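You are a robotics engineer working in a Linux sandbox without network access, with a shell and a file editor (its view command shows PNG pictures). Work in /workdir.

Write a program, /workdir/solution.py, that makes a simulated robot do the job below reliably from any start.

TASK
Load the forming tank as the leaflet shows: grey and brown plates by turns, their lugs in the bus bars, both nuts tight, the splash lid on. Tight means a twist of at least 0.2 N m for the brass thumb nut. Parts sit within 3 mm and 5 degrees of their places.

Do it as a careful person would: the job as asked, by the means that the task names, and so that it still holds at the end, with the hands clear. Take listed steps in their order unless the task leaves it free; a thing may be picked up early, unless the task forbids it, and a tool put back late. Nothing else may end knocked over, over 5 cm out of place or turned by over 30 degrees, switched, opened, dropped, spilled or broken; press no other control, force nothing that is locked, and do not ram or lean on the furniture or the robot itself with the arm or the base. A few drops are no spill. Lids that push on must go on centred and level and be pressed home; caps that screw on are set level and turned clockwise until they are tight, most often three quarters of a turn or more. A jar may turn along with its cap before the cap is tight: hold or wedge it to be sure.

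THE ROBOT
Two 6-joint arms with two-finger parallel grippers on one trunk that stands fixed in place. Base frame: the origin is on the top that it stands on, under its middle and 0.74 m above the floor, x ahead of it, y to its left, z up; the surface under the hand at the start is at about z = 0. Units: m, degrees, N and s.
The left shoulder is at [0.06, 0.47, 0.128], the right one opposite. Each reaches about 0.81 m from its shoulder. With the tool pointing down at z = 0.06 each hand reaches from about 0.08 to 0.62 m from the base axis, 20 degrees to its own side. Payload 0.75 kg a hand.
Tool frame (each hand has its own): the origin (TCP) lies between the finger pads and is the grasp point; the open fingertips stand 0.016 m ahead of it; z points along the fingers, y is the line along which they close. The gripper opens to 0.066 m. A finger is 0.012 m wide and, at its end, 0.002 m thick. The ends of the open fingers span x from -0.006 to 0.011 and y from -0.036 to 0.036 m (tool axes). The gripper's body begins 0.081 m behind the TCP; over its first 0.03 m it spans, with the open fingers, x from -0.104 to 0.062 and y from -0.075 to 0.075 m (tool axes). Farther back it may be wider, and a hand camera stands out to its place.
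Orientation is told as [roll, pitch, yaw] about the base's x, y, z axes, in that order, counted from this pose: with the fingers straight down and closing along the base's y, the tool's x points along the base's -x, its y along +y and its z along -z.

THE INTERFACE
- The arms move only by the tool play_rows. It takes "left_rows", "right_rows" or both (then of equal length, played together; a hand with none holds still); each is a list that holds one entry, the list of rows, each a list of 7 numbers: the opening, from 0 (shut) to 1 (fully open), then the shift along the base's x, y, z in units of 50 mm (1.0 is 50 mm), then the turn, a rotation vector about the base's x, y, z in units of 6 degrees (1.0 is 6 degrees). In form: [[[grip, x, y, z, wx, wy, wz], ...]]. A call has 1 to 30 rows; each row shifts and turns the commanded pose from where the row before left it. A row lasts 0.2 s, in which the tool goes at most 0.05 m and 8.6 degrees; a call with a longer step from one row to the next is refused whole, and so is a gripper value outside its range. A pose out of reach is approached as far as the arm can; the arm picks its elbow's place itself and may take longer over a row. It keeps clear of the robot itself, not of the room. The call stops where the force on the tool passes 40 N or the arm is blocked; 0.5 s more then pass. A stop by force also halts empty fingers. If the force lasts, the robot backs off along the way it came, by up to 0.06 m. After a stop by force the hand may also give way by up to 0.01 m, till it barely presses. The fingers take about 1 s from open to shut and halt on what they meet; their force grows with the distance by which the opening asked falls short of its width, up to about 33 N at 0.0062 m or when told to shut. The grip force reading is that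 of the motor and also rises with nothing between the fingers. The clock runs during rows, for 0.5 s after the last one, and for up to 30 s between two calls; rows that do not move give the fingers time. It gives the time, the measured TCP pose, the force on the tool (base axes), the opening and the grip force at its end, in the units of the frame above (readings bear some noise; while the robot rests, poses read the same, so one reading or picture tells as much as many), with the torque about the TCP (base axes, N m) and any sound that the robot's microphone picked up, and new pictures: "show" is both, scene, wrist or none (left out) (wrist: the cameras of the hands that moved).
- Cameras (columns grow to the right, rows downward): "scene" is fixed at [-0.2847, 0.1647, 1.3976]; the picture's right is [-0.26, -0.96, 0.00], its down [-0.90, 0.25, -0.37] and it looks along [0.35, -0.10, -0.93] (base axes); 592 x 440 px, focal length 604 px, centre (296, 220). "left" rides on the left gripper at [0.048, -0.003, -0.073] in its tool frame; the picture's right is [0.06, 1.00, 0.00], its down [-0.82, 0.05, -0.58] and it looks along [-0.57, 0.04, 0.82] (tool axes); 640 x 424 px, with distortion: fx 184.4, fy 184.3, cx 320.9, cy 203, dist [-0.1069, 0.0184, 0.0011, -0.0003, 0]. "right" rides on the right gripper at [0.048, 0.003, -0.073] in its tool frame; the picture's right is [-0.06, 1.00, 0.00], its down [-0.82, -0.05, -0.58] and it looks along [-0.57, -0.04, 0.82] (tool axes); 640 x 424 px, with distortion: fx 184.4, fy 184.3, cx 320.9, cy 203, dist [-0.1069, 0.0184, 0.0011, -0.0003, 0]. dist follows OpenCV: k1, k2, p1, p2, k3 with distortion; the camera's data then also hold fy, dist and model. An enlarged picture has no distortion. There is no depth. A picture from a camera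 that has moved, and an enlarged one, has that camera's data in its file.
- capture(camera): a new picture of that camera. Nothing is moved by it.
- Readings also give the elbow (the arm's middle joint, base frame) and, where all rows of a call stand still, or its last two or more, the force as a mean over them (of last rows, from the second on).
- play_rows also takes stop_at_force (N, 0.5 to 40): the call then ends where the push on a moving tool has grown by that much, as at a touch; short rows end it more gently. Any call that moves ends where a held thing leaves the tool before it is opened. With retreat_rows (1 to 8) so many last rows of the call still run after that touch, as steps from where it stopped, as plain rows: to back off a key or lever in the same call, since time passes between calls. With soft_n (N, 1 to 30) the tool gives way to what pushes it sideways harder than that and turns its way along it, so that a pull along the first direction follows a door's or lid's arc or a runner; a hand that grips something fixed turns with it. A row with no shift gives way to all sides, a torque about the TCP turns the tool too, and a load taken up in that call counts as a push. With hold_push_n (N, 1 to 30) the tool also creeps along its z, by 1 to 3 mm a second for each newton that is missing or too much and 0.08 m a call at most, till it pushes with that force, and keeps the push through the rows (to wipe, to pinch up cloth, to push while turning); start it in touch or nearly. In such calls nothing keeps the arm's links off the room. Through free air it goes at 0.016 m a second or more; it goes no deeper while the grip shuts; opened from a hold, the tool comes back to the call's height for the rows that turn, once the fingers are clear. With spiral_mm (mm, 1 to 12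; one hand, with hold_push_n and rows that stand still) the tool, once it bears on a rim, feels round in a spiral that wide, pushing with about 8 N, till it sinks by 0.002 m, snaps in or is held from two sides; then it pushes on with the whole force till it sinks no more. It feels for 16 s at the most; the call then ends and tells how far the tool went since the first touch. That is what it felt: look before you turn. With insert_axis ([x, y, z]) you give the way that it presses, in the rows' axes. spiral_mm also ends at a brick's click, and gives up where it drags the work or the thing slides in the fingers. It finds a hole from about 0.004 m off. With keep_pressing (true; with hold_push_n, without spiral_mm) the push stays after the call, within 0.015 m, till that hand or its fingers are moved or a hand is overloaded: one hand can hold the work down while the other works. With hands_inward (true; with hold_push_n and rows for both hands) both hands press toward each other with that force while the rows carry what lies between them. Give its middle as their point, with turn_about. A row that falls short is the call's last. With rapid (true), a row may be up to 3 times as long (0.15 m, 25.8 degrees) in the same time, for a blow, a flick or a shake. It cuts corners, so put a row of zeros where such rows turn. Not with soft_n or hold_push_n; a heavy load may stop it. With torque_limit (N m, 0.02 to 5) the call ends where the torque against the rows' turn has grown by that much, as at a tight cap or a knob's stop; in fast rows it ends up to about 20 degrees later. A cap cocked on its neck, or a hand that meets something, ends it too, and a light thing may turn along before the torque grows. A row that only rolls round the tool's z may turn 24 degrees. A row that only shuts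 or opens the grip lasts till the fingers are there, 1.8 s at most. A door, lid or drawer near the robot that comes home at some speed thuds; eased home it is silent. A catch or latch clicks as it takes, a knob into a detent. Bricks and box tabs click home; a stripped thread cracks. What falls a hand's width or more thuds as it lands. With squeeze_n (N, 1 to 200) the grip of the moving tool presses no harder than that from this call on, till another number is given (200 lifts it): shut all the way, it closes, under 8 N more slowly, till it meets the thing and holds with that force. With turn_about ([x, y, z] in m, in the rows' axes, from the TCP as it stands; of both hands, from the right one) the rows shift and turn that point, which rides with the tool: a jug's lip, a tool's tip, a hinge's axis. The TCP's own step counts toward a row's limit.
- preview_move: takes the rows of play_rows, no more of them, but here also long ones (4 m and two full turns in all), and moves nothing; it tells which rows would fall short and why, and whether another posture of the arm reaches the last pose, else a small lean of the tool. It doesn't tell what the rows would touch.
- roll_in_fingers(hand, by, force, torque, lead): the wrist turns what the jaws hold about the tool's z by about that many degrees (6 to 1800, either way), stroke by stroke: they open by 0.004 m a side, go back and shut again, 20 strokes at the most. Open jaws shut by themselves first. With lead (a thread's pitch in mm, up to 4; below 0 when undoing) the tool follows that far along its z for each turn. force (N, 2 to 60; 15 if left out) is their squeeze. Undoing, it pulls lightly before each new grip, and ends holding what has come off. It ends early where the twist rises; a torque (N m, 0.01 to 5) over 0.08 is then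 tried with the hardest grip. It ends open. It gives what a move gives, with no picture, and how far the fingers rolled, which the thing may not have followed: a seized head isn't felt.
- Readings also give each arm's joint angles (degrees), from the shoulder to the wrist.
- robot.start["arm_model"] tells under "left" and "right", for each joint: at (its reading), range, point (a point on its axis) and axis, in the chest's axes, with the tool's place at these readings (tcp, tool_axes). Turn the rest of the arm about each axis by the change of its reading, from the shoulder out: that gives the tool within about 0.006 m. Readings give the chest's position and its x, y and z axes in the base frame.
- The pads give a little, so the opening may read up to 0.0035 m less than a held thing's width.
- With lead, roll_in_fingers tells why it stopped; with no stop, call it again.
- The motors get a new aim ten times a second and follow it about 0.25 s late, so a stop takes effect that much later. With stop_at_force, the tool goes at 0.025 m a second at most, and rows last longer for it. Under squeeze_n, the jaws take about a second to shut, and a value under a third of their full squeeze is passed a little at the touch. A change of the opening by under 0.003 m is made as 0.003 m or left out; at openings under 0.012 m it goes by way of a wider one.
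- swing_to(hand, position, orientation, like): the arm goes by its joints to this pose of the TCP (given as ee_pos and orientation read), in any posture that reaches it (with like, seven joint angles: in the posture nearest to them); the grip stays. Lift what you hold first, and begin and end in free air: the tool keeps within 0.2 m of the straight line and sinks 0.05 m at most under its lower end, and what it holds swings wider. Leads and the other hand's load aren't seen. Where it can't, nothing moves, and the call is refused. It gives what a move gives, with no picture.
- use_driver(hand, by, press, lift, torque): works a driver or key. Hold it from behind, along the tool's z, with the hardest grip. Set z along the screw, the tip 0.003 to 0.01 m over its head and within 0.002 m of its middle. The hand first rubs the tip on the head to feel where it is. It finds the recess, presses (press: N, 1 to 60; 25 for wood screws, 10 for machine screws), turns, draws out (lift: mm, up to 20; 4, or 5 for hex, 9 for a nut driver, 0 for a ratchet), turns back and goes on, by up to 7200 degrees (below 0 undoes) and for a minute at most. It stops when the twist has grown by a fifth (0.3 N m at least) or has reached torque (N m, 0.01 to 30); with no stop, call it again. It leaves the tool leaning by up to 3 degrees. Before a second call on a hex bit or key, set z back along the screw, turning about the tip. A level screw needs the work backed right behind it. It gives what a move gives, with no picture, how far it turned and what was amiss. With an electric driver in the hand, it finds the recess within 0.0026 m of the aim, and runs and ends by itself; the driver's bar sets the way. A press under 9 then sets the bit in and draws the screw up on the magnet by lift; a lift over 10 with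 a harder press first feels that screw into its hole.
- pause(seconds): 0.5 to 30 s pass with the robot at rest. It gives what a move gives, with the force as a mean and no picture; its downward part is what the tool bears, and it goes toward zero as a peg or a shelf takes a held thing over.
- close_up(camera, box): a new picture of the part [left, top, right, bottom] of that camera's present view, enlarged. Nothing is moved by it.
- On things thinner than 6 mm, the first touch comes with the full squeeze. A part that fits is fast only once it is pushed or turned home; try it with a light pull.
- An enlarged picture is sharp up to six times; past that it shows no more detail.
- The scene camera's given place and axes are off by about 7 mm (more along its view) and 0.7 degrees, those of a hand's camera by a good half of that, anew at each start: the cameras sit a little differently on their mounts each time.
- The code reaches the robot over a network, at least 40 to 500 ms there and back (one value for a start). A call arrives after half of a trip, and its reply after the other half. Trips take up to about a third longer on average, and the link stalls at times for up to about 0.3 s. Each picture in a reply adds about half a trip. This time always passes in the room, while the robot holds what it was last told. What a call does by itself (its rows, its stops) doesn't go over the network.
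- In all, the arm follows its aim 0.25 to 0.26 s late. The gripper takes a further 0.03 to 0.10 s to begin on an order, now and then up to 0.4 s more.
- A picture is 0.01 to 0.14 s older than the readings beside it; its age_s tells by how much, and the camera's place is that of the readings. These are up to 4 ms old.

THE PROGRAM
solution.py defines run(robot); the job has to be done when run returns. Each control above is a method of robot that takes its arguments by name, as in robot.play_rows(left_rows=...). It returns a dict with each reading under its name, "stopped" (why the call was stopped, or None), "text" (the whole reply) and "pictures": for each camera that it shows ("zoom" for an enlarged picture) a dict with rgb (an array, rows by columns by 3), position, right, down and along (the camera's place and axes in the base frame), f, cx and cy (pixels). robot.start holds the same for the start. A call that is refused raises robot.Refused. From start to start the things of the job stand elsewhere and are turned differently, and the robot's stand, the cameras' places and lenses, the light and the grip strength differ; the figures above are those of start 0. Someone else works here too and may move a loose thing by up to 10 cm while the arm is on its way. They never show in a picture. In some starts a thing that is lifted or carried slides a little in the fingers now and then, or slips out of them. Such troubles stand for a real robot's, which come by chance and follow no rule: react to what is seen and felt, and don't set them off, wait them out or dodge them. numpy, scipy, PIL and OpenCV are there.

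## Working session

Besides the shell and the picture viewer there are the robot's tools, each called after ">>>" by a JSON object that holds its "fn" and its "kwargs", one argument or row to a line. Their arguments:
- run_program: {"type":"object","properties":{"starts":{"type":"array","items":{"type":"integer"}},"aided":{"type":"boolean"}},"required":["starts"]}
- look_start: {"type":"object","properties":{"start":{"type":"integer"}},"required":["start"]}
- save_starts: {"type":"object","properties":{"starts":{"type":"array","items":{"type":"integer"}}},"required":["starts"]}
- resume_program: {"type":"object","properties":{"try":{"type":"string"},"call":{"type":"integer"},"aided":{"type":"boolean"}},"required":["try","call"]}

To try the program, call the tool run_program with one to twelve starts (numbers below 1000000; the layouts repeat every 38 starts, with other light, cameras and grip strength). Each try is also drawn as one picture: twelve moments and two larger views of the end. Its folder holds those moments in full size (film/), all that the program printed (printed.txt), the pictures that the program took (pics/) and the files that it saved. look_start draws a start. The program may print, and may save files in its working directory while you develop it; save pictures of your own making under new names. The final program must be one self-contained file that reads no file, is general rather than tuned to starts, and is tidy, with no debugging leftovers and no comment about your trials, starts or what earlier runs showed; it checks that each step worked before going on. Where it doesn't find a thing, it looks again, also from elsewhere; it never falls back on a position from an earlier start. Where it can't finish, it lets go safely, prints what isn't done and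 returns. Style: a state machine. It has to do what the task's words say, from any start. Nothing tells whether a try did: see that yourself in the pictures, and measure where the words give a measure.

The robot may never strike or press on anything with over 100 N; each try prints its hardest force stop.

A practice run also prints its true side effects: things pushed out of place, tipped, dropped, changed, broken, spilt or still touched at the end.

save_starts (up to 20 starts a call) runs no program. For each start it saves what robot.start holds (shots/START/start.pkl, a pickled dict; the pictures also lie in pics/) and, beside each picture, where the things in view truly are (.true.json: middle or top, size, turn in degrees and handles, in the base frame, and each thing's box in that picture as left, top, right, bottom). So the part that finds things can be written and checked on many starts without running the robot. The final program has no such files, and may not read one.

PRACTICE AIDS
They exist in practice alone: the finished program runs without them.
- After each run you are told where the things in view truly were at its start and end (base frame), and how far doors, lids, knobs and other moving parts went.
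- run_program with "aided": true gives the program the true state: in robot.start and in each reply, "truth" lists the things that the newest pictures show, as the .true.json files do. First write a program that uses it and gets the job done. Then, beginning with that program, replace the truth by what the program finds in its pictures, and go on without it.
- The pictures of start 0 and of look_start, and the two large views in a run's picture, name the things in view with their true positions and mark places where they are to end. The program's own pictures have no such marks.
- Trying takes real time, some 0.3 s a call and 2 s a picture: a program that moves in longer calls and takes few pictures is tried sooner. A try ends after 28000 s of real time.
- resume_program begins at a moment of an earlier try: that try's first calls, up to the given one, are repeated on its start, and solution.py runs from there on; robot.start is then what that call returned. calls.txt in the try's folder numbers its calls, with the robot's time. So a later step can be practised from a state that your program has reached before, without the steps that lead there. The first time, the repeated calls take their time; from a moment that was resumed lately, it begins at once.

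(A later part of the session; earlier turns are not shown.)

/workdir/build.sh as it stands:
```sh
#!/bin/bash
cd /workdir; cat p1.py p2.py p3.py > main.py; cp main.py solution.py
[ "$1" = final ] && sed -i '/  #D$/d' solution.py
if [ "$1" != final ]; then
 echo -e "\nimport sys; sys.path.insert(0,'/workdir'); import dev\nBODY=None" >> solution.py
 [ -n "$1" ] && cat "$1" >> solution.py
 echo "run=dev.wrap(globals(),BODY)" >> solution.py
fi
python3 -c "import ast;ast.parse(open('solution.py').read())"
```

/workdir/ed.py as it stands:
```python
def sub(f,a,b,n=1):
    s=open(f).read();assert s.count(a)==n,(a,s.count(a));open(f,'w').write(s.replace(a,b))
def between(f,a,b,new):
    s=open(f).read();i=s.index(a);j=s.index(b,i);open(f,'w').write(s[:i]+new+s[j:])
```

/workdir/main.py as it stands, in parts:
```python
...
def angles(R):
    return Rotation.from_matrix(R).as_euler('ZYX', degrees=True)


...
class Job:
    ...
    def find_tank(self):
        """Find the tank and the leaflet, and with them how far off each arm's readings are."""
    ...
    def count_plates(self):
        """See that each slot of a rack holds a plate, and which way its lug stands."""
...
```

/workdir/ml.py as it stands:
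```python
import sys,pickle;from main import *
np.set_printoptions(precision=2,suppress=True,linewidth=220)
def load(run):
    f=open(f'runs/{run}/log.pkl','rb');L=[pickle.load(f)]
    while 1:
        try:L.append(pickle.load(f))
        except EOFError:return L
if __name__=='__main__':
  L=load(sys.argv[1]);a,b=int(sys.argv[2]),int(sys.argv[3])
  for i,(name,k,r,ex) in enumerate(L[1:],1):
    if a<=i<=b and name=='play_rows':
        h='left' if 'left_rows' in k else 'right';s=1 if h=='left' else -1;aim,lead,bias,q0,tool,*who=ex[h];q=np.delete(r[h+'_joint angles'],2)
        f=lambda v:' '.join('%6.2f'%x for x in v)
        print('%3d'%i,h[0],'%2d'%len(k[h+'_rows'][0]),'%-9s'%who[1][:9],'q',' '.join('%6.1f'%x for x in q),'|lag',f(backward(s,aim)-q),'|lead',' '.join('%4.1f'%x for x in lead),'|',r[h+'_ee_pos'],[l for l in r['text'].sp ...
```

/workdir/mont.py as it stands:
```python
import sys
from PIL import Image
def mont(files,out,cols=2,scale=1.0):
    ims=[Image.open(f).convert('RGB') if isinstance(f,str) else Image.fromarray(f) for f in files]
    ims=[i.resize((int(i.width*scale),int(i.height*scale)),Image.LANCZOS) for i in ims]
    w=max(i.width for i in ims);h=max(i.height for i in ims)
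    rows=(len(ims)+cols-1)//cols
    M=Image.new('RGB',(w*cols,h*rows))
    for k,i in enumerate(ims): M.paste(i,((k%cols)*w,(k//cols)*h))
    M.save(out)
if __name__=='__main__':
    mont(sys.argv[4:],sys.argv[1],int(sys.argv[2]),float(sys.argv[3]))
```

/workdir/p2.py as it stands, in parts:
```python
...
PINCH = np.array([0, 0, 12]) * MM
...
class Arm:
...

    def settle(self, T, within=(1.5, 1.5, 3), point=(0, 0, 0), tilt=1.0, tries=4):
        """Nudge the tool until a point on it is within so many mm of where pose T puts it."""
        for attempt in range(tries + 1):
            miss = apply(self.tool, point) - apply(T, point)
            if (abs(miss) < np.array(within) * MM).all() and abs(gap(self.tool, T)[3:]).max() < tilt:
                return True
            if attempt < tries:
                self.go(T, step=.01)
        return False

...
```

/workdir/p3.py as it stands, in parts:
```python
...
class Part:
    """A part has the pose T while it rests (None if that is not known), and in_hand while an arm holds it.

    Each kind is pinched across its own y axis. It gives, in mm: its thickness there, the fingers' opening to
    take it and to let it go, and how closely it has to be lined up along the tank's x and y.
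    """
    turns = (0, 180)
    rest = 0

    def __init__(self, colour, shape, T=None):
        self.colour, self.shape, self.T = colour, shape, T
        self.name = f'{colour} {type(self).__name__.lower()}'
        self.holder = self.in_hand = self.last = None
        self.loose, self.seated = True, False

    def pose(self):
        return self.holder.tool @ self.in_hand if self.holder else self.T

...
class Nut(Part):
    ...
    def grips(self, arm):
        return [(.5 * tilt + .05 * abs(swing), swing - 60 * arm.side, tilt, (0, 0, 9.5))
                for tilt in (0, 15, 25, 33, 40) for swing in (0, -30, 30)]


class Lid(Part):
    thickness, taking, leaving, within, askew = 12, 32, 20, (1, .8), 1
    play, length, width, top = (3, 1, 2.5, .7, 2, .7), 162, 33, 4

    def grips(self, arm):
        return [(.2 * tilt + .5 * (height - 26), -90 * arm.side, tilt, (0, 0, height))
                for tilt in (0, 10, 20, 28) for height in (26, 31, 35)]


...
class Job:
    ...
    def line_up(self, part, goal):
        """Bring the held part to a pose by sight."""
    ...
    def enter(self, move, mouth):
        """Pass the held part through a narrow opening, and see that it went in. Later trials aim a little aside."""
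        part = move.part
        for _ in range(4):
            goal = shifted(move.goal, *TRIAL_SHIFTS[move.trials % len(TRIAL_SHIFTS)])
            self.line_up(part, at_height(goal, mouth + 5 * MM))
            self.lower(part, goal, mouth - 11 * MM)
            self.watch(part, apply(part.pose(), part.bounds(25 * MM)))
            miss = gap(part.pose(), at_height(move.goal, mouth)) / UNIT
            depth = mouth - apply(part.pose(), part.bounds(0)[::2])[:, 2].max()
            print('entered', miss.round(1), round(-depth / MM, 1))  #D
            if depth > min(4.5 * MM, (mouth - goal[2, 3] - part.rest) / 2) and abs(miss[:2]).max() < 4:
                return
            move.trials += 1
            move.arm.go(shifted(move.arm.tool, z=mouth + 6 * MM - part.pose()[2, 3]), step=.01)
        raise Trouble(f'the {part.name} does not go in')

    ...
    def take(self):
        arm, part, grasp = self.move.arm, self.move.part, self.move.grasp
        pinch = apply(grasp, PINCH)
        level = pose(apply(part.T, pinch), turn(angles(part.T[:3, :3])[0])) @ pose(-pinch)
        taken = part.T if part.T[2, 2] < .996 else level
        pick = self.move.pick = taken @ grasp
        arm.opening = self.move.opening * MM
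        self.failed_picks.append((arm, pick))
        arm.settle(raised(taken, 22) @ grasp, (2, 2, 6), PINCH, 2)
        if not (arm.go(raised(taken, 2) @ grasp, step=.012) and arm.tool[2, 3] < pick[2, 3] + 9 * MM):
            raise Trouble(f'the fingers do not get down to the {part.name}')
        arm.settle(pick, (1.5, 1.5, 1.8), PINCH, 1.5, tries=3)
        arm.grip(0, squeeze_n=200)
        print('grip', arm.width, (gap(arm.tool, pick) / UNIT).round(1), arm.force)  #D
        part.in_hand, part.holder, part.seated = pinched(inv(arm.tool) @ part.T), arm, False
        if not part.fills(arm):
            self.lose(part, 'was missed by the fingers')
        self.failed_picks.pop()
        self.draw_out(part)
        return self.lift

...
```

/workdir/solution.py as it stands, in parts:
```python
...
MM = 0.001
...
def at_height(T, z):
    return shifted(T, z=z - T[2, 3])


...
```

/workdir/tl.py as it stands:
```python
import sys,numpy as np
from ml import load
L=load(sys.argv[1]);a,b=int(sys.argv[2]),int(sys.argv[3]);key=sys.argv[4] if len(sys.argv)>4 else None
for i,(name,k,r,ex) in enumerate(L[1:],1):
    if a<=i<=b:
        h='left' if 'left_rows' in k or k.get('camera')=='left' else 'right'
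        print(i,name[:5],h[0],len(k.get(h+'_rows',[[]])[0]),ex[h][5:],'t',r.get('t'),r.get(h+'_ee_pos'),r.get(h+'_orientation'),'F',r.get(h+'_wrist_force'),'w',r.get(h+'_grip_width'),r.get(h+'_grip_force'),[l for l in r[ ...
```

View /workdir/v/a.png

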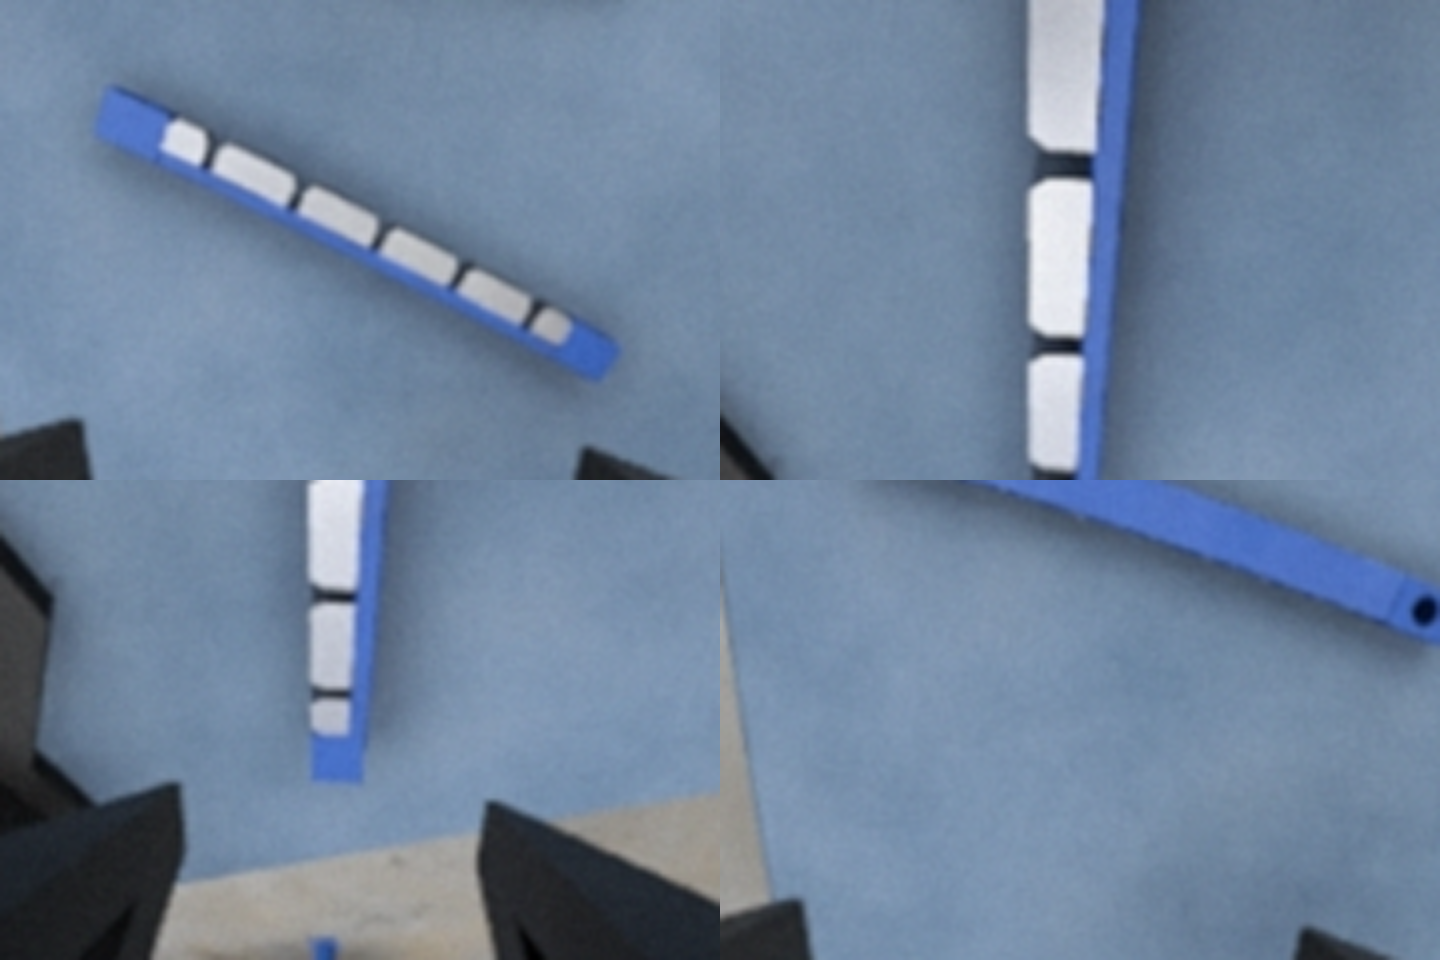

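```bash
cd /workdir && cat sl2.py | head -30; grep -H "left the tool" runs/0{17,18,20,21,22,23,27}*/printed.txt | sed 's/runs.//; s/.printed.txt: *STOPPED//; s/play_rows stopped in//; s/: the held.*//' > v/sl.txt; while read run n rest; do echo "$run $n $rest $(grep -a "^\[$n " runs/$run/log.txt | grep -ao 'the [a-z]* [a-z]* has' | head -1) $(python3 tl.py $run $((n-1)) $n | sed 's/ t [0-9.]* / /; s/play_//' | awk '{printf "%s%s z=%s | ", $4,$5,$8}')"; done < v/sl.txt
```

```text
import sys,glob,numpy as np
from ml import load
for pat in sys.argv[1:]:
  for d in sorted(glob.glob(f'runs/{pat}_*')):
    if 'left the tool' not in open(d+'/printed.txt').read(): continue
    L=load(d[5:])
    for i,(name,k,r,ex) in enumerate(L[1:],1):
        if r.get('stopped') and 'left the tool' in r['stopped']:
            h='left' if 'left_rows' in k else 'right';p=np.array(r[h+'_ee_pos'])
            prev=next(x[2] for x in L[i-1:0:-1] if x[0]=='play_rows');w=prev[h+'_grip_width']
            key='plate' if w<.004 else 'nut' if w>.02 else ''
            print(d[5:],i,key,p)
            seen=set()
            for j in range(i,min(i+14,len(L))):
                for t in L[j][2].get('truth') or []:
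                    if key in t['name'] and np.linalg.norm(np.array(t['centre'][:2])-p[:2])<(.015 if key=='plate' else .2):
                        s=str((t['name'],t['centre'],t['yaw'],t.get('tilt')))
                        if s not in seen: print('   ',j,s);seen.add(s)
017_start5 76 row 4 (left hand)  ('grip','fetch') z=0.0884] | ('go','carry') z=0.1306] | 
017_start7 170 row 6 (left hand)  ('grip','fetch') z=0.093] | ('go','carry') z=0.1606] | 
017_start9 159 row 6 (left hand)  ('grip','fetch') z=0.093] | ('go','carry') z=0.1668] | 
018_start12 46 row 4 (left hand)  ('grip','fetch') z=0.0846] | ('go','carry') z=0.1287] | 
018_start14 332 row 5 (right hand)  ('grip','fetch') z=0.0188] | ('go','carry') z=0.0675] | 
018_start14 428 row 5 (right hand)  ('go','carry') z=0.0761] | ('go','travel') z=0.1738] | 
018_start30 125 row 4 (left hand)  ('grip','fetch') z=0.0848] | ('go','carry') z=0.1288] | 
018_start9 210 row 4 (right hand)  ('grip','fetch') z=0.0863] | ('go','carry') z=0.1289] | 
020_start14 239 row 4 (right hand) the brown plate has ('grip','fetch') z=0.0888] | ('go','carry') z=0.1328] | 
020_start18 250 row 4 (right hand) the brown plate has ('grip','fetch') z=0.082] | ('go','carry') z=0.1266] | 
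020_start24 142 row 4 (right hand) the brown plate has ('grip','fetch') z=0.0843] | ('go','carry') z=0.1284] | 
020_start30 48 row 6 (right hand) the grey plate has ('grip','fetch') z=0.0871] | ('go','carry') z=0.1663] | 
020_start30 162 row 8 (left hand) the grey plate has 0('look', z=None | ('go','lower') z=0.1054] | 
020_start30 427 row 5 (right hand) the brass nut has ('grip','fetch') z=0.0208] | ('go','carry') z=0.0721] | 
020_start7 49 row 4 (left hand) the grey plate has ('grip','fetch') z=0.087] | ('go','carry') z=0.1299] | 
020_start9 74 row 4 (left hand) the grey plate has ('grip','fetch') z=0.0868] | ('go','carry') z=0.1296] | 
022_start19 72 row 4 (left hand) the grey plate has ('grip','fetch') z=0.0846] | ('go','carry') z=0.1284] | 
022_start19 157 row 4 (right hand) the brown plate has ('grip','fetch') z=0.0847] | ('go','carry') z=0.1281] | 
022_start34 47 row 6 (right hand) the grey plate has ('grip','fetch') z=0.0888] | ('go','carry') z=0.1606] | 
022_start34 314 row 4 (right hand) the brown plate has ('grip','fetch') z=0.085] | ('go','carry') z=0.1298] | 
022_start36 74 row 4 (left hand) the grey plate has ('grip','fetch') z=0.0867] | ('go','carry') z=0.1289] | 
022_start36 303 row 15 (left hand) the blue bar has ('go','carry') z=0.0694] | ('go','travel') z=0.1713] | 
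023_start39 163 row 6 (right hand) the grey plate has ('grip','fetch') z=0.0891] | ('go','carry') z=0.1637] | 
023_start39 224 row 4 (left hand) the grey plate has ('grip','fetch') z=0.0875] | ('go','carry') z=0.1306] | 
023_start48 329 row 5 (right hand) the red bar has 0('look', z=None | ('go','travel') z=0.1691] | 
023_start51 25 row 16 (left hand) the grey plate has ('go','carry') z=0.1255] | ('go','travel') z=0.2062] | 
023_start56 124 row 4 (left hand) the grey plate has ('grip','fetch') z=0.0875] | ('go','carry') z=0.1325] | 
023_start56 233 row 4 (right hand) the brown plate has ('grip','fetch') z=0.0856] | ('go','carry') z=0.1286] | 
027_start44 55 row 6 (right hand) the grey plate has ('grip','take') z=0.0885] | ('go','lift') z=0.1684] | 
027_start47 200 row 5 (right hand) the brown plate has ('grip','take') z=0.0853] | ('go','lift') z=0.1321] | 
027_start51 51 row 4 (left hand) the grey plate has ('grip','take') z=0.0885] | ('go','lift') z=0.132] | 
027_start51 555 row 1 (right hand) the brass nut has ('go','lift') z=0.0735] | ('go','drive') z=0.079] | 
027_start56 323 row 4 (left hand) the blue bar has ('go','lift') z=0.072] | ('go','drive') z=0.1688] | 
```

```bash
cd /workdir && python3 tl.py 027_start48 362 375 | cut -c1-170; awk -F'[][ ]' '$2>=355 && $2<=375' runs/027_start48/log.txt | cut -c1-170; python3 tl.py 027_start59 428 439 brass | cut -c1-220; awk -F'[][ ]' '$2>=420 && $2<=455' runs/027_start59/log.txt | cut -c1-170
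```

```text
362 play_ l 14 ('go', 'drive') t 616.8 [0.2099, 0.3207, 0.1981] [0.2, 0.1, -89.0] F [4.0, -2.6, 2.6] w 0.0659 0.1 [] 
363 play_ r 14 ('go', 'drive') t 620.5 [0.3017, -0.3438, 0.1187] [-2.9, -25.0, 33.8] F [0.0, 0.3, 3.6] w 0.0439 0.0 [] 
364 captu r 0 ('look', 'confirm') t None None None F None w None None [] []
365 play_ r 3 ('go', 'drive') t 623.0 [0.3042, -0.3406, 0.0646] [-2.8, -24.7, 34.3] F [0.6, 0.7, 3.0] w 0.0439 0.1 [] 
366 captu r 0 ('look', 'confirm') t None None None F None w None None [] []
367 play_ r 4 ('go', 'settle') t 625.7 [0.3037, -0.3372, 0.0381] [-2.7, -25.1, 34.3] F [0.0, -0.4, 3.7] w 0.0439 0.1 [] 
368 play_ r 3 ('go', 'take') t 627.1 [0.3036, -0.3366, 0.019] [-2.3, -25.0, 34.7] F [0.6, 1.2, 3.2] w 0.0439 0.0 [] 
369 play_ r 2 ('go', 'settle') t 628.3 [0.3033, -0.3368, 0.0177] [-2.4, -25.2, 34.6] F [-6.3, -4.1, 15.8] w 0.0436 0.2 [] 
370 play_ r 2 ('go', 'settle') t 629.5 [0.3033, -0.3368, 0.0177] [-2.4, -25.2, 34.6] F [-15.3, -8.5, 24.5] w 0.0436 0.0 [] 
371 play_ r 2 ('go', 'settle') t 630.7 [0.3036, -0.337, 0.0178] [-1.8, -25.3, 33.8] F [-20.4, -8.7, 27.5] w 0.0434 0.0 [] 
372 play_ r 2 ('grip', 'take') t 631.9 [0.3086, -0.3418, 0.0178] [-2.3, -25.6, 33.3] F [0.9, 0.1, -0.4] w 0.0269 0.1 [] 
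373 play_ r 5 ('go', 'lift') t 633.8 [0.3129, -0.3439, 0.0733] [-2.9, -26.0, 33.1] F [0.9, 0.3, -5.6] w 0.0239 22.8 [] 
374 play_ r 4 ('go', 'drive') t 635.6 [0.3187, -0.3454, 0.1703] [-3.5, -26.3, 32.6] F [0.7, 0.8, -4.5] w 0.0239 23.1 [] 
375 close r 0 ('look', 'watch') t None None None F None w None None [] []
[356 604s] entered [ -0.2  -0.9 -10.   -0.4   0.1  -0.2] -9.2
[361 611s] CHECK [0.81 0.74] [ 0.3 -0.4 -0.4 -0.1 -1.   0.1]
[361 611s] MOVE right brass nut -> nut on the blue bar 12.5 [ 60. -25.  -0.] 210 44
[364 620s] confirm [0.85 0.85 0.84 0.85 0.83] [1. 1. 1. 1. 1.] [-0.1 -1.6 -1.2  0.  -0.   0. ]
[366 623s] confirm [0.9  0.9  0.89 0.9  0.89] [1. 1. 1. 1. 1.] [ 0.6 -0.1 -0.8 -0.   0.  -0. ]
[372 632s] grip 0.0269 [ 5.  -4.6  2.6  0.3 -0.6 -1.3] [ 0.9  0.1 -0.4]
[375 636s] lifted 0.87 [ 1.6 -0.1  0.5  0.  -0.9 -0. ]
428 play_ r 17 ('go', 'drive') t 679.4 [0.4331, -0.4275, 0.1213] [-3.8, -34.4, 19.2] F [0.6, 1.0, 3.9] w 0.0437 0.0 [] 
429 captu r 0 ('look', 'confirm') t None None None F None w None None [] [([0.219, -0.304, 0.008], -103.0, 0), ([0.444, -0.431, 0.008], 39.0, 0)]
430 captu r 0 ('look', 'confirm') t None None None F None w None None [] [([0.219, -0.304, 0.008], -103.0, 0), ([0.444, -0.431, 0.008], 39.0, 0)]
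431 play_ r 3 ('go', 'drive') t 682.0 [0.4395, -0.4283, 0.0633] [-3.7, -34.1, 19.5] F [1.1, -0.6, 3.1] w 0.0437 0.0 [] 
432 captu r 0 ('look', 'confirm') t None None None F None w None None [] [([0.219, -0.304, 0.008], -103.0, 0), ([0.444, -0.431, 0.008], 39.0, 0)]
433 play_ r 4 ('go', 'settle') t 684.2 [0.4391, -0.4299, 0.0403] [-3.7, -34.0, 19.4] F [0.3, 0.1, 1.8] w 0.0437 0.1 [] 
434 play_ r 3 ('go', 'take') t 685.4 [0.437, -0.4317, 0.0203] [-3.3, -33.5, 19.2] F [-5.3, -1.6, 8.2] w 0.0435 0.1 [] 
435 play_ r 2 ('go', 'settle') t 686.5 [0.4371, -0.4319, 0.0202] [-3.1, -33.7, 18.7] F [-11.4, -1.5, 15.1] w 0.0435 0.1 [] 
436 play_ r 2 ('go', 'settle') t 687.6 [0.4373, -0.4315, 0.0202] [-3.6, -33.6, 19.0] F [-14.6, -3.1, 15.7] w 0.0435 0.2 [] 
437 play_ r 2 ('go', 'settle') t 688.7 [0.4379, -0.4314, 0.0201] [-4.6, -33.7, 20.9] F [-21.4, -7.3, 22.8] w 0.044 0.4 [] 
438 play_ r 2 ('grip', 'take') t 689.6 [0.4371, -0.4283, 0.0203] [-4.3, -33.7, 21.0] F [-0.6, -0.5, 1.1] w 0.0393 0.1 [] 
439 play_ r 2 ('grip', 'recover') t 690.7 [0.4369, -0.4276, 0.0203] [-4.1, -33.7, 20.6] F [-0.9, 0.1, 1.5] w 0.0362 0.1 [] 
[421 665s] entered [ -0.6   0.9 -10.3  -0.4  -0.1   0.1] -9.5
[426 670s] CHECK [0.74 0.83] [ 0.3  0.2 -0.5 -0.  -1.7  0.2]
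[426 670s] MOVE right brass nut -> nut on the blue bar 16.6 [ 60. -33.  -0.] 240 44
[429 679s] confirm [0.94 0.94 0.94 0.94 0.94] [1. 1. 1. 1. 1.] [ 4.5 -0.9 -0.   0.   0.  -0. ]
[430 679s] confirm [0.94 0.94 0.94 0.95 0.94] [1. 1. 1. 1. 1.] [ 1.   0.  -0.1  0.   0.  -0. ]
[432 682s] confirm [0.92 0.92 0.92 0.91 0.92] [1. 1. 1. 1. 1.] [-0.2 -0.8  0.7 -0.  -0.  -0. ]
[438 690s] grip 0.0393 [-0.2  2.6  3.8 -0.5 -0.6  1.4] [-0.6 -0.5  1.1]
[438 690s] Trouble: the brass nut was missed by the fingers
[442 697s] MOVE right brass nut -> nut on the blue bar 18.0 [ 60. -33.  -0.] 300 44
[444 700s] confirm [0.85 0.85 0.85 0.85 0.85] [1. 1. 1. 1. 1.] [-1.7 -0.2  0.   0.   0.1  0. ]
[446 702s] confirm [0.85 0.85 0.84 0.84 0.84] [1. 1. 1. 1. 1.] [ 0.7  0.4 -0.8  0.1  0.   0.1]
[450 708s] grip 0.0248 [ 0.2  0.6 -0.  -0.   0.  -0.3] [0.  0.5 6.5]
[453 712s] lifted 0.85 [ 0.6 -0.  -0.  -0.   0.8 -0. ]
```

```bash
cd /workdir && awk -F'[][ ]' '$2>=712 && $2<=812' runs/027_start51/log.txt | cut -c1-150; head -8 runs/027_start54/fits.txt | cut -c1-250; python3 mont.py v/a.png 3 0.8 runs/027_start51/fits/074[12].jpg runs/027_start51/fits/075[0-7].jpg runs/027_start54/fits/000[3-9].jpg;  ls runs/027_start51/fits/07[3-6]* | cut -d/ -f4 | tr '\n' ' '
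```

```text
[715 1227s] miss [ 2.3  3.7 -0.3  1.3  0.8  0.2]
[724 1238s] miss [ 1.8  3.1 -1.1  1.6  0.5  0.5]
[733 1249s] miss [ 0.6 -0.4  1.4  2.6 -0.4  0.8]
[742 1260s] SLID 3.5 0.59 0.67 [ 0.3  0.2  0.2 -1.  -8.1  1. ]
[742 1260s] miss [-2.3 -1.1  1.9  3.5 -0.4 -0.5]
[751 1271s] miss [-1.8 -0.1 -0.7  2.   0.  -0.4]
[758 1282s] Trouble: the green lid cannot be lined up
[760 1284s] lifted 0.84 [-0.6 -0.2 -7.9  0.2  8.8 -0.5]
[763 1286s] miss [ 0.1  0.2  5.8  1.8 -0.7  0.2]
[769 1293s] miss [-0.5 -0.5  0.7  0.1  0.   0.1]
[770 1297s] lower 123 [-0.7 -1.6 -0.7 -0.2 -0.  -0.1] [ 0.7 -0.8  2.5]
[772 1297s] entered [ -0.7  -2.5 -10.6  -0.7   0.   -0.3] -9.7
[774 1297s] miss [-0.8 -2.3 18.9 -0.5  0.  -0.4]
[783 1310s] miss [-0.1 -0.1  0.8 -1.1  0.1 -0.1]
[792 1321s] miss [-1.3  1.7 -0.7  0.4  0.  -0.2]
[801 1332s] miss [-1.   0.5 -0.8  0.1  0.2 -0.5]
[802 1336s] lower 88 [ 0.7 -1.7  4.4 -0.5 -0.1 -0.1] [ 1.4  0.9 10.5]
[804 1336s] entered [ 0.4 -2.2 -7.   0.1  0.1 -0.1] -6.9
[810 1344s] CHECK [0.76 0.73] [ 0.6 -0.9  0.6 -0.3  0.1 -0.1]
[812 1353s] The tank is loaded.
4 find_tank<run [3] [0.96] [104] x [ 8.38 -1.19 -5.27  0.07 -0.01  0.01] sig [3.5 3.5 3.5 0.3 0.3 0.3] left [0.16 0.17 0.52 0.24 0.27 0.21] 0.4s
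4 find_tank<run [3] [0.28] [711] x [ 8.66 26.7  -0.26  0.07 -9.1   6.87] sig [ 6. 10. 15.  4.  4.  3.] left [0.43 0.51 0.66 0.27 0.42 0.14] 8.7s
8 find_tank<run [7] [0.91] [105] x [ 0.02  0.03 -0.05  0.05  0.03  0.03] sig [3.5 3.5 3.5 0.3 0.3 0.3] left [0.16 0.17 0.54 0.24 0.27 0.21] 1.1s
8 find_tank<run [7] [0.64] [656] x [  7.4   -6.35 -14.41   5.35  -5.96   2.63] sig [ 6. 10. 15.  4.  4.  3.] left [0.43 0.36 0.6  0.17 0.37 0.09] 21.5s
8 find_tank<run [8] [0.96] [102] x [ 1.53 -3.47 -6.98 -0.07 -0.01  0.1 ] sig [3.5 3.5 3.5 0.3 0.3 0.3] left [0.18 0.18 0.54 0.24 0.27 0.24] 1.3s
8 find_tank<run [8] [0.63] [926] x [ 2.54  0.04 -2.05 -0.4   0.39 -0.53] sig [ 6. 10. 15.  4.  4.  3.] left [0.32 0.32 0.42 0.12 0.32 0.07] 22.3s
8 find_tank<run [7, 8] [0.91 0.8 ] [85, 74] x [ 69.49 -47.55   0.22   0.02  -0.38  -3.92] sig [80.  40.   2.   0.5  0.5 10. ] left [0.85 1.57 0.66 0.48 0.3  0.67] 12.3s
12 look<count_plates [12] [0.61] [263] x [ 6.18 -1.5   1.96 -0.07 -0.24 -0.19] sig [7.85 4.12 3.7  0.72 0.85 0.73] left [1.92 0.86 1.76 0.3  0.53 0.2 ] 1.0s
0732.jpg 0733.jpg 0741.jpg 0742.jpg 0750.jpg 0751.jpg 0760.jpg 0762.jpg 0763.jpg 0768.jpg 0769.jpg 
```

View /workdir/v/a.png

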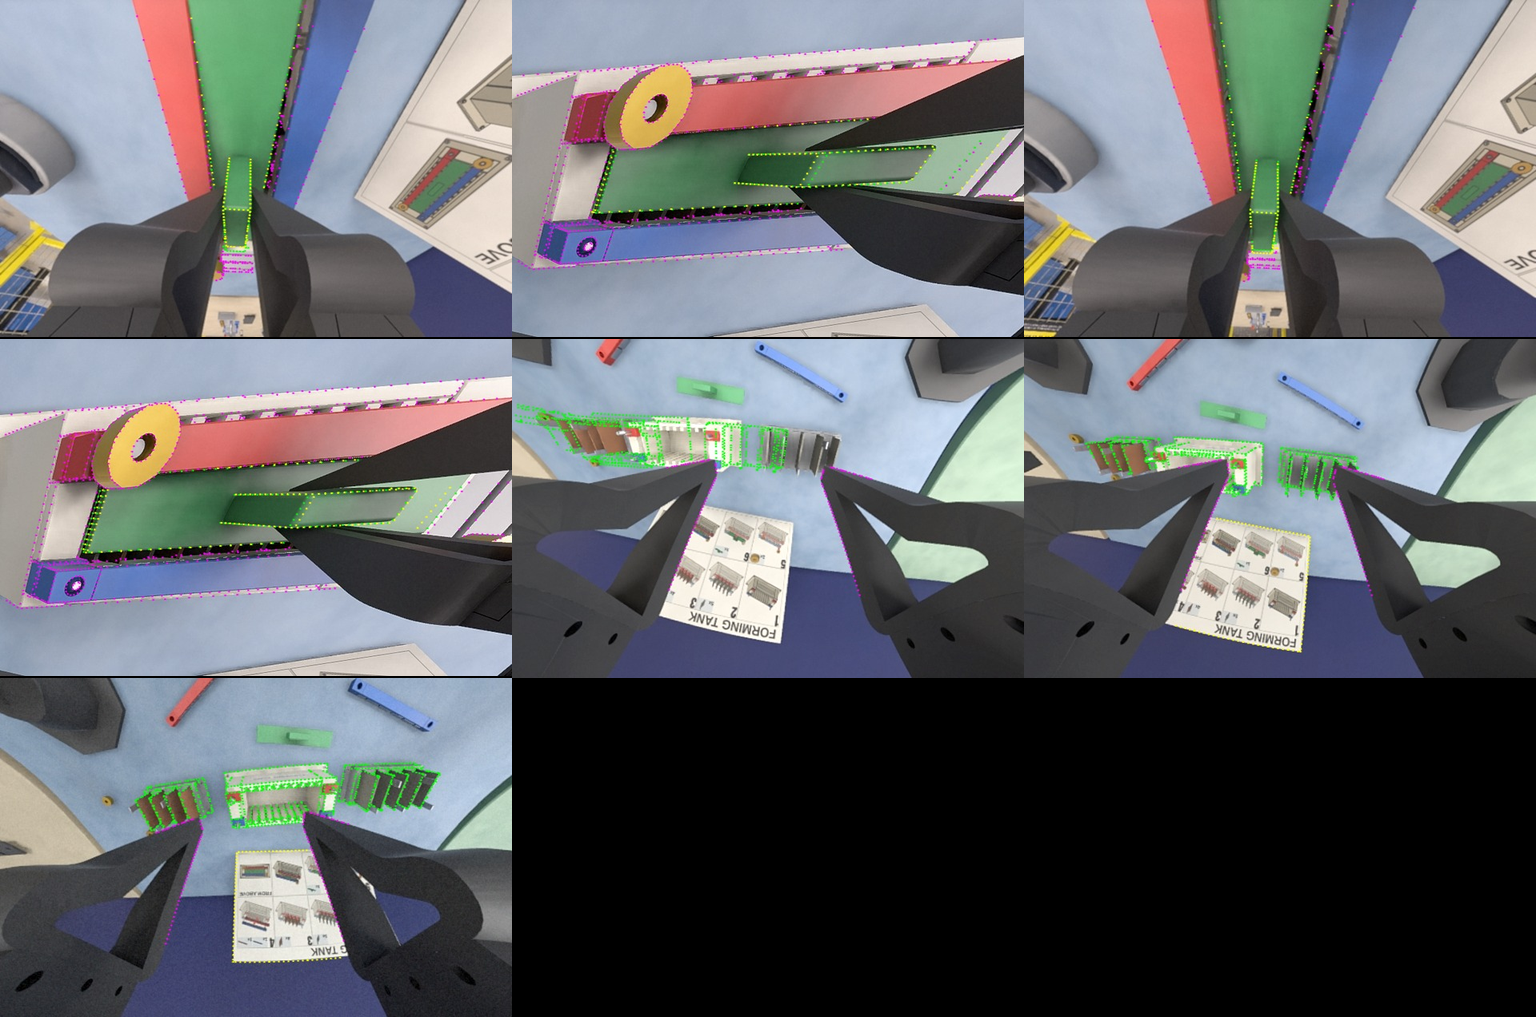

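```bash
cd /workdir && cat > e2.py <<'E'
from ed import *
f='p3.py'
sub('p2.py','''    def settle(self, T, within=(1.5, 1.5, 3), point=(0, 0, 0), tilt=1.0, tries=4):
        """Nudge the tool until a point on it is within so many mm of where pose T puts it."""
''','''    def settle(self, T, within=(1.5, 1.5, 3), point=(0, 0, 0), tilt=1.0, tries=4, push=40):
        """Nudge the tool until a point on it is within so many mm of where pose T puts it, or it bears on something."""
''')
sub('p2.py',"            if attempt < tries:\n","            if attempt < tries and self.force[2] < push:\n")
sub(f,"arm.settle(pick, (1.5, 1.5, 1.8), PINCH, 1.5, tries=3)","arm.settle(pick, (1.5, 1.5, 1.8), PINCH, 1.5, push=8)")
sub(f,"swing - 60 * arm.side, tilt, (0, 0, 9.5))","swing - 60 * arm.side, tilt, (0, 0, 9.5 + tilt / 14))")
sub(f,"    turns = (0, 180)\n    rest = 0\n","    turns, hover, rest = (0, 180), 5 * MM, 0\n")
sub(f,"    play, length, width, top = (3, 1, 2.5, .7, 2, .7), 162, 33, 4\n","    play, length, width, top = (3, 1, 2.5, .7, 2, .7), 162, 33, 4\n    hover = 8 * MM\n")
sub(f,"self.line_up(part, at_height(goal, mouth + 5 * MM))","self.line_up(part, at_height(goal, mouth + part.hover))")
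sub(f,"z=mouth + 6 * MM - part.pose()[2, 3])","z=mouth + part.hover - part.pose()[2, 3])")
E
python3 e2.py && ./build.sh final && grep -c "#D" solution.py; tail -3 solution.py; python3 -m pyflakes solution.py 2>/dev/null | head; awk 'length>120' solution.py | wc -l
```

```text
0

def run(robot):
    Job(robot).run()
4
```

>>> {"fn": "run_program", "kwargs": {
  "starts": [40,59]
}}

```text
start 40: the program ran to its end; ended at 557 s after 383 calls; force stops 6, the hardest at 50 N; side effects: none; picture: runs/028_start40/film.png
truly, at the start (base frame, m): small negative plate middle [0.255, 0.306, 0.058], turned -90.0 degrees; small negative plate middle [0.255, 0.275, 0.058], turned 90.0 degrees; small negative plate middle [0.255, 0.238, 0.058], turned -90.0 degrees; small negative plate middle [0.255, 0.204, 0.058], turned 90.0 degrees; small negative plate middle [0.255, 0.173, 0.058], turned -90.0 degrees; small positive plate middle [0.255, -0.221, 0.058], turned -90.0 degrees; small positive plate middle [0.255, -0.252, 0.058], turned 90.0 degrees; small positive plate middle [0.255, -0.289, 0.058], turned -90.0 degrees; small positive plate middle [0.255, -0.323, 0.058], turned 90.0 degrees; red bus bar middle [0.152, -0.306, 0.008], turned -105.0 degrees; blue bus bar middle [0.082, 0.225, 0.008], turned 32.0 degrees; splash lid middle [0.135, 0.041, 0.02], turned -88.0 degrees; brass thumb nut middle [0.354, -0.4, 0.008], turned 47.0 degrees; brass thumb nut middle [0.291, -0.388, 0.008], turned 4.0 degrees; tank leaflet middle [0.474, -0.081, 0.133], turned -86.0 degrees
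truly, at the end (base frame, m): small negative plate middle [0.26, 0.011, 0.06], turned -90.0 degrees; small negative plate middle [0.26, 0.044, 0.06], turned -90.0 degrees; small negative plate middle [0.26, -0.02, 0.06], turned -90.0 degrees; small negative plate middle [0.261, -0.052, 0.06], turned -90.0 degrees; small negative plate middle [0.26, -0.084, 0.06], turned -90.0 degrees; small positive plate middle [0.259, -0.036, 0.06], turned 89.0 degrees; small positive plate middle [0.261, -0.004, 0.06], turned 90.0 degrees; small positive plate middle [0.244, -0.063, 0.106], turned -91.0 degrees; small positive plate middle [0.261, 0.028, 0.06], turned 90.0 degrees; red bus bar middle [0.152, -0.306, 0.008], turned -105.0 degrees; blue bus bar middle [0.082, 0.225, 0.008], turned 32.0 degrees; splash lid middle [0.135, 0.041, 0.02], turned -88.0 degrees; brass thumb nut middle [0.354, -0.4, 0.008], turned 47.0 degrees; brass thumb nut middle [0.291, -0.388, 0.008], turned 4.0 degrees; tank leaflet middle [0.474, -0.081, 0.133], turned -86.0 degrees
Trouble: the brown plate is not seen at its place
Trouble: the brown plate is not found
Trouble: the brown plate is not found
Trouble: no grip leads to the brown plate in slot 8
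Trouble: the fingers do not get down to the brown plate
Trouble: the fingers do not get down to the brown plate
Trouble: the fingers do not get down to the brown plate
Trouble: the fingers do not get down to the brown plate
Not done: brown plate in slot 8, blue bar, red bar, nut on the blue bar, nut on the red bar, splash lid

start 59: the program ran to its end; ended at 1047 s after 681 calls; force stops 0; side effects: none; picture: runs/028_start59/film.png
truly, at the start (base frame, m): small negative plate middle [0.305, 0.356, 0.058], turned -90.0 degrees; small negative plate middle [0.305, 0.325, 0.058], turned 90.0 degrees; small negative plate middle [0.305, 0.288, 0.058], turned -90.0 degrees; small negative plate middle [0.305, 0.254, 0.058], turned 90.0 degrees; small negative plate middle [0.305, 0.223, 0.058], turned -90.0 degrees; small positive plate middle [0.305, -0.171, 0.058], turned -90.0 degrees; small positive plate middle [0.305, -0.202, 0.058], turned 90.0 degrees; small positive plate middle [0.305, -0.239, 0.058], turned -90.0 degrees; small positive plate middle [0.305, -0.273, 0.058], turned 90.0 degrees; red bus bar middle [0.145, -0.103, 0.008], turned -86.0 degrees; blue bus bar middle [0.05, 0.228, 0.008], turned 67.0 degrees; splash lid middle [0.216, -0.034, 0.02], turned -83.0 degrees; brass thumb nut middle [0.219, -0.304, 0.008], turned -103.0 degrees; brass thumb nut middle [0.444, -0.431, 0.008], turned 39.0 degrees; tank leaflet middle [0.54, 0.08, 0.133], turned -94.0 degrees
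truly, at the end (base frame, m): small negative plate middle [0.311, 0.029, 0.06], turned -90.0 degrees; small negative plate middle [0.309, 0.094, 0.06], turned -90.0 degrees; small negative plate middle [0.31, -0.002, 0.06], turned -90.0 degrees; small negative plate middle [0.311, 0.062, 0.06], turned -90.0 degrees; small negative plate middle [0.309, -0.034, 0.06], turned -90.0 degrees; small positive plate middle [0.311, 0.014, 0.06], turned 90.0 degrees; small positive plate middle [0.311, 0.046, 0.06], turned 90.0 degrees; small positive plate middle [0.311, -0.018, 0.06], turned 90.0 degrees; small positive plate middle [0.31, 0.078, 0.06], turned 90.0 degrees; red bus bar middle [0.283, 0.03, 0.111], turned -90.0 degrees; blue bus bar middle [0.337, 0.029, 0.111], turned 90.0 degrees; splash lid middle [0.309, 0.029, 0.112], turned -90.0 degrees; brass thumb nut middle [0.283, -0.061, 0.126], turned -160.0 degrees; brass thumb nut middle [0.337, 0.121, 0.126], turned 78.0 degrees; tank leaflet middle [0.54, 0.08, 0.133], turned -94.0 degrees
The tank is loaded.
```

```bash
cd /workdir && cat > b1.py <<'E'
def BODY(job):
    s=job.find_tank()
    job.count_plates();job.count_plates()
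    for p in job.parts[5:]: print(p.colour,None if p.T is None else ((p.T[:3,3]/MM).round(),angles(p.T[:3,:3]).round()))
E
./build.sh b1.py; grep -c "" runs/028_start40/calls.txt; python3 mont.py v/a.png 4 0.65 runs/028_start40/film/*
```

```text
383
```

>>> {"fn": "run_program", "kwargs": {
  "starts": [40],
  "aided": true
}}

```text
start 40: the program ran to its end; ended at 36 s after 17 calls; force stops 0; side effects: none; picture: runs/029_start40/film.png
truly, at the start (base frame, m): small negative plate middle [0.255, 0.306, 0.058], turned -90.0 degrees; small negative plate middle [0.255, 0.275, 0.058], turned 90.0 degrees; small negative plate middle [0.255, 0.238, 0.058], turned -90.0 degrees; small negative plate middle [0.255, 0.204, 0.058], turned 90.0 degrees; small negative plate middle [0.255, 0.173, 0.058], turned -90.0 degrees; small positive plate middle [0.255, -0.221, 0.058], turned -90.0 degrees; small positive plate middle [0.255, -0.252, 0.058], turned 90.0 degrees; small positive plate middle [0.255, -0.289, 0.058], turned -90.0 degrees; small positive plate middle [0.255, -0.323, 0.058], turned 90.0 degrees; red bus bar middle [0.152, -0.306, 0.008], turned -105.0 degrees; blue bus bar middle [0.082, 0.225, 0.008], turned 32.0 degrees; splash lid middle [0.135, 0.041, 0.02], turned -88.0 degrees; brass thumb nut middle [0.354, -0.4, 0.008], turned 47.0 degrees; brass thumb nut middle [0.291, -0.388, 0.008], turned 4.0 degrees; tank leaflet middle [0.474, -0.081, 0.133], turned -86.0 degrees
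truly, at the end (base frame, m): small negative plate middle [0.255, 0.306, 0.058], turned -90.0 degrees; small negative plate middle [0.255, 0.275, 0.058], turned 90.0 degrees; small negative plate middle [0.255, 0.238, 0.058], turned -90.0 degrees; small negative plate middle [0.255, 0.204, 0.058], turned 90.0 degrees; small negative plate middle [0.255, 0.173, 0.058], turned -90.0 degrees; small positive plate middle [0.255, -0.221, 0.058], turned -90.0 degrees; small positive plate middle [0.255, -0.252, 0.058], turned 90.0 degrees; small positive plate middle [0.255, -0.289, 0.058], turned -90.0 degrees; small positive plate middle [0.255, -0.323, 0.058], turned 90.0 degrees; red bus bar middle [0.152, -0.306, 0.008], turned -105.0 degrees; blue bus bar middle [0.082, 0.225, 0.008], turned 32.0 degrees; splash lid middle [0.135, 0.041, 0.02], turned -88.0 degrees; brass thumb nut middle [0.354, -0.4, 0.008], turned 47.0 degrees; brass thumb nut middle [0.291, -0.388, 0.008], turned 4.0 degrees; tank leaflet middle [0.474, -0.081, 0.133], turned -86.0 degrees
real 59 s, in calls 37 s, cpu 23 s, calls 17, cal [254.94 -18.88   0.24   0.44  -1.26   1.21  -0.04  -0.08   1.96  -1.28  -0.27   0.36   3.03   0.41   3.86]
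```

```bash
cd /workdir && cat runs/029_start40/log.txt | cut -c1-150; sed -n 1,22p runs/028_start40/calls.txt | cut -c1-100; ls runs/028_start40/pics/*.png | wc -l
```

```text
[4 4s] leaflet [0.74 0.93] [214. -60.   0.] [94. -0.  0.]
[11 26s] grey 1.16
[11 26s] grey -0.99
[11 26s] grey 1.34
[11 26s] grey -0.79
[11 26s] grey 0.91
[11 26s] count 0.7 0.98
[11 26s] count 0.72 0.99
[11 26s] count 0.61 1.0
[11 26s] count 0.54 0.98
[11 26s] count 0.58 1.0
[17 35s] brown -0.79
[17 35s] brown 0.98
[17 35s] brown -1.01
[17 35s] brown 1.25
[17 35s] count 0.76 0.97
[17 35s] count 0.8 0.94
[17 35s] count 0.85 0.98
[17 35s] count 0.77 0.99
[17 35s] grey (array([ -5., 192.,   6.]), array([ 0., -0., -2.]))
[17 35s] grey (array([ -5., 226.,   6.]), array([-180.,   -0.,   -1.]))
[17 35s] grey (array([ -4., 260.,   6.]), array([ 0.,  0., -1.]))
[17 35s] grey (array([ -5., 294.,   7.]), array([-180.,   -0.,    2.]))
[17 35s] grey (array([ -5., 327.,   6.]), array([ 0.,  0., -1.]))
[17 35s] brown (array([  -5., -300.,    6.]), array([-180.,   -0.,   -2.]))
[17 35s] brown (array([  -5., -267.,    5.]), array([0., 0., 2.]))
[17 35s] brown (array([  -5., -233.,    6.]), array([-180.,   -0.,    1.]))
[17 35s] brown (array([  -5., -199.,    6.]), array([0., 0., 1.]))
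1 1.8 s play_rows
2 4.5 s play_rows
3 4.6 s capture
4 4.8 s capture
5 19.4 s play_rows
6 22.9 s play_rows
7 23.0 s capture
8 23.8 s close_up
9 25.3 s play_rows
10 25.4 s capture
11 26.3 s close_up
12 29.9 s play_rows
13 30.0 s capture
14 31.0 s close_up
15 32.5 s play_rows
16 32.6 s capture
17 33.6 s close_up
18 53.1 s play_rows
19 53.2 s close_up
20 55.1 s play_rows
21 56.3 s play_rows
22 57.4 s play_rows
145
```

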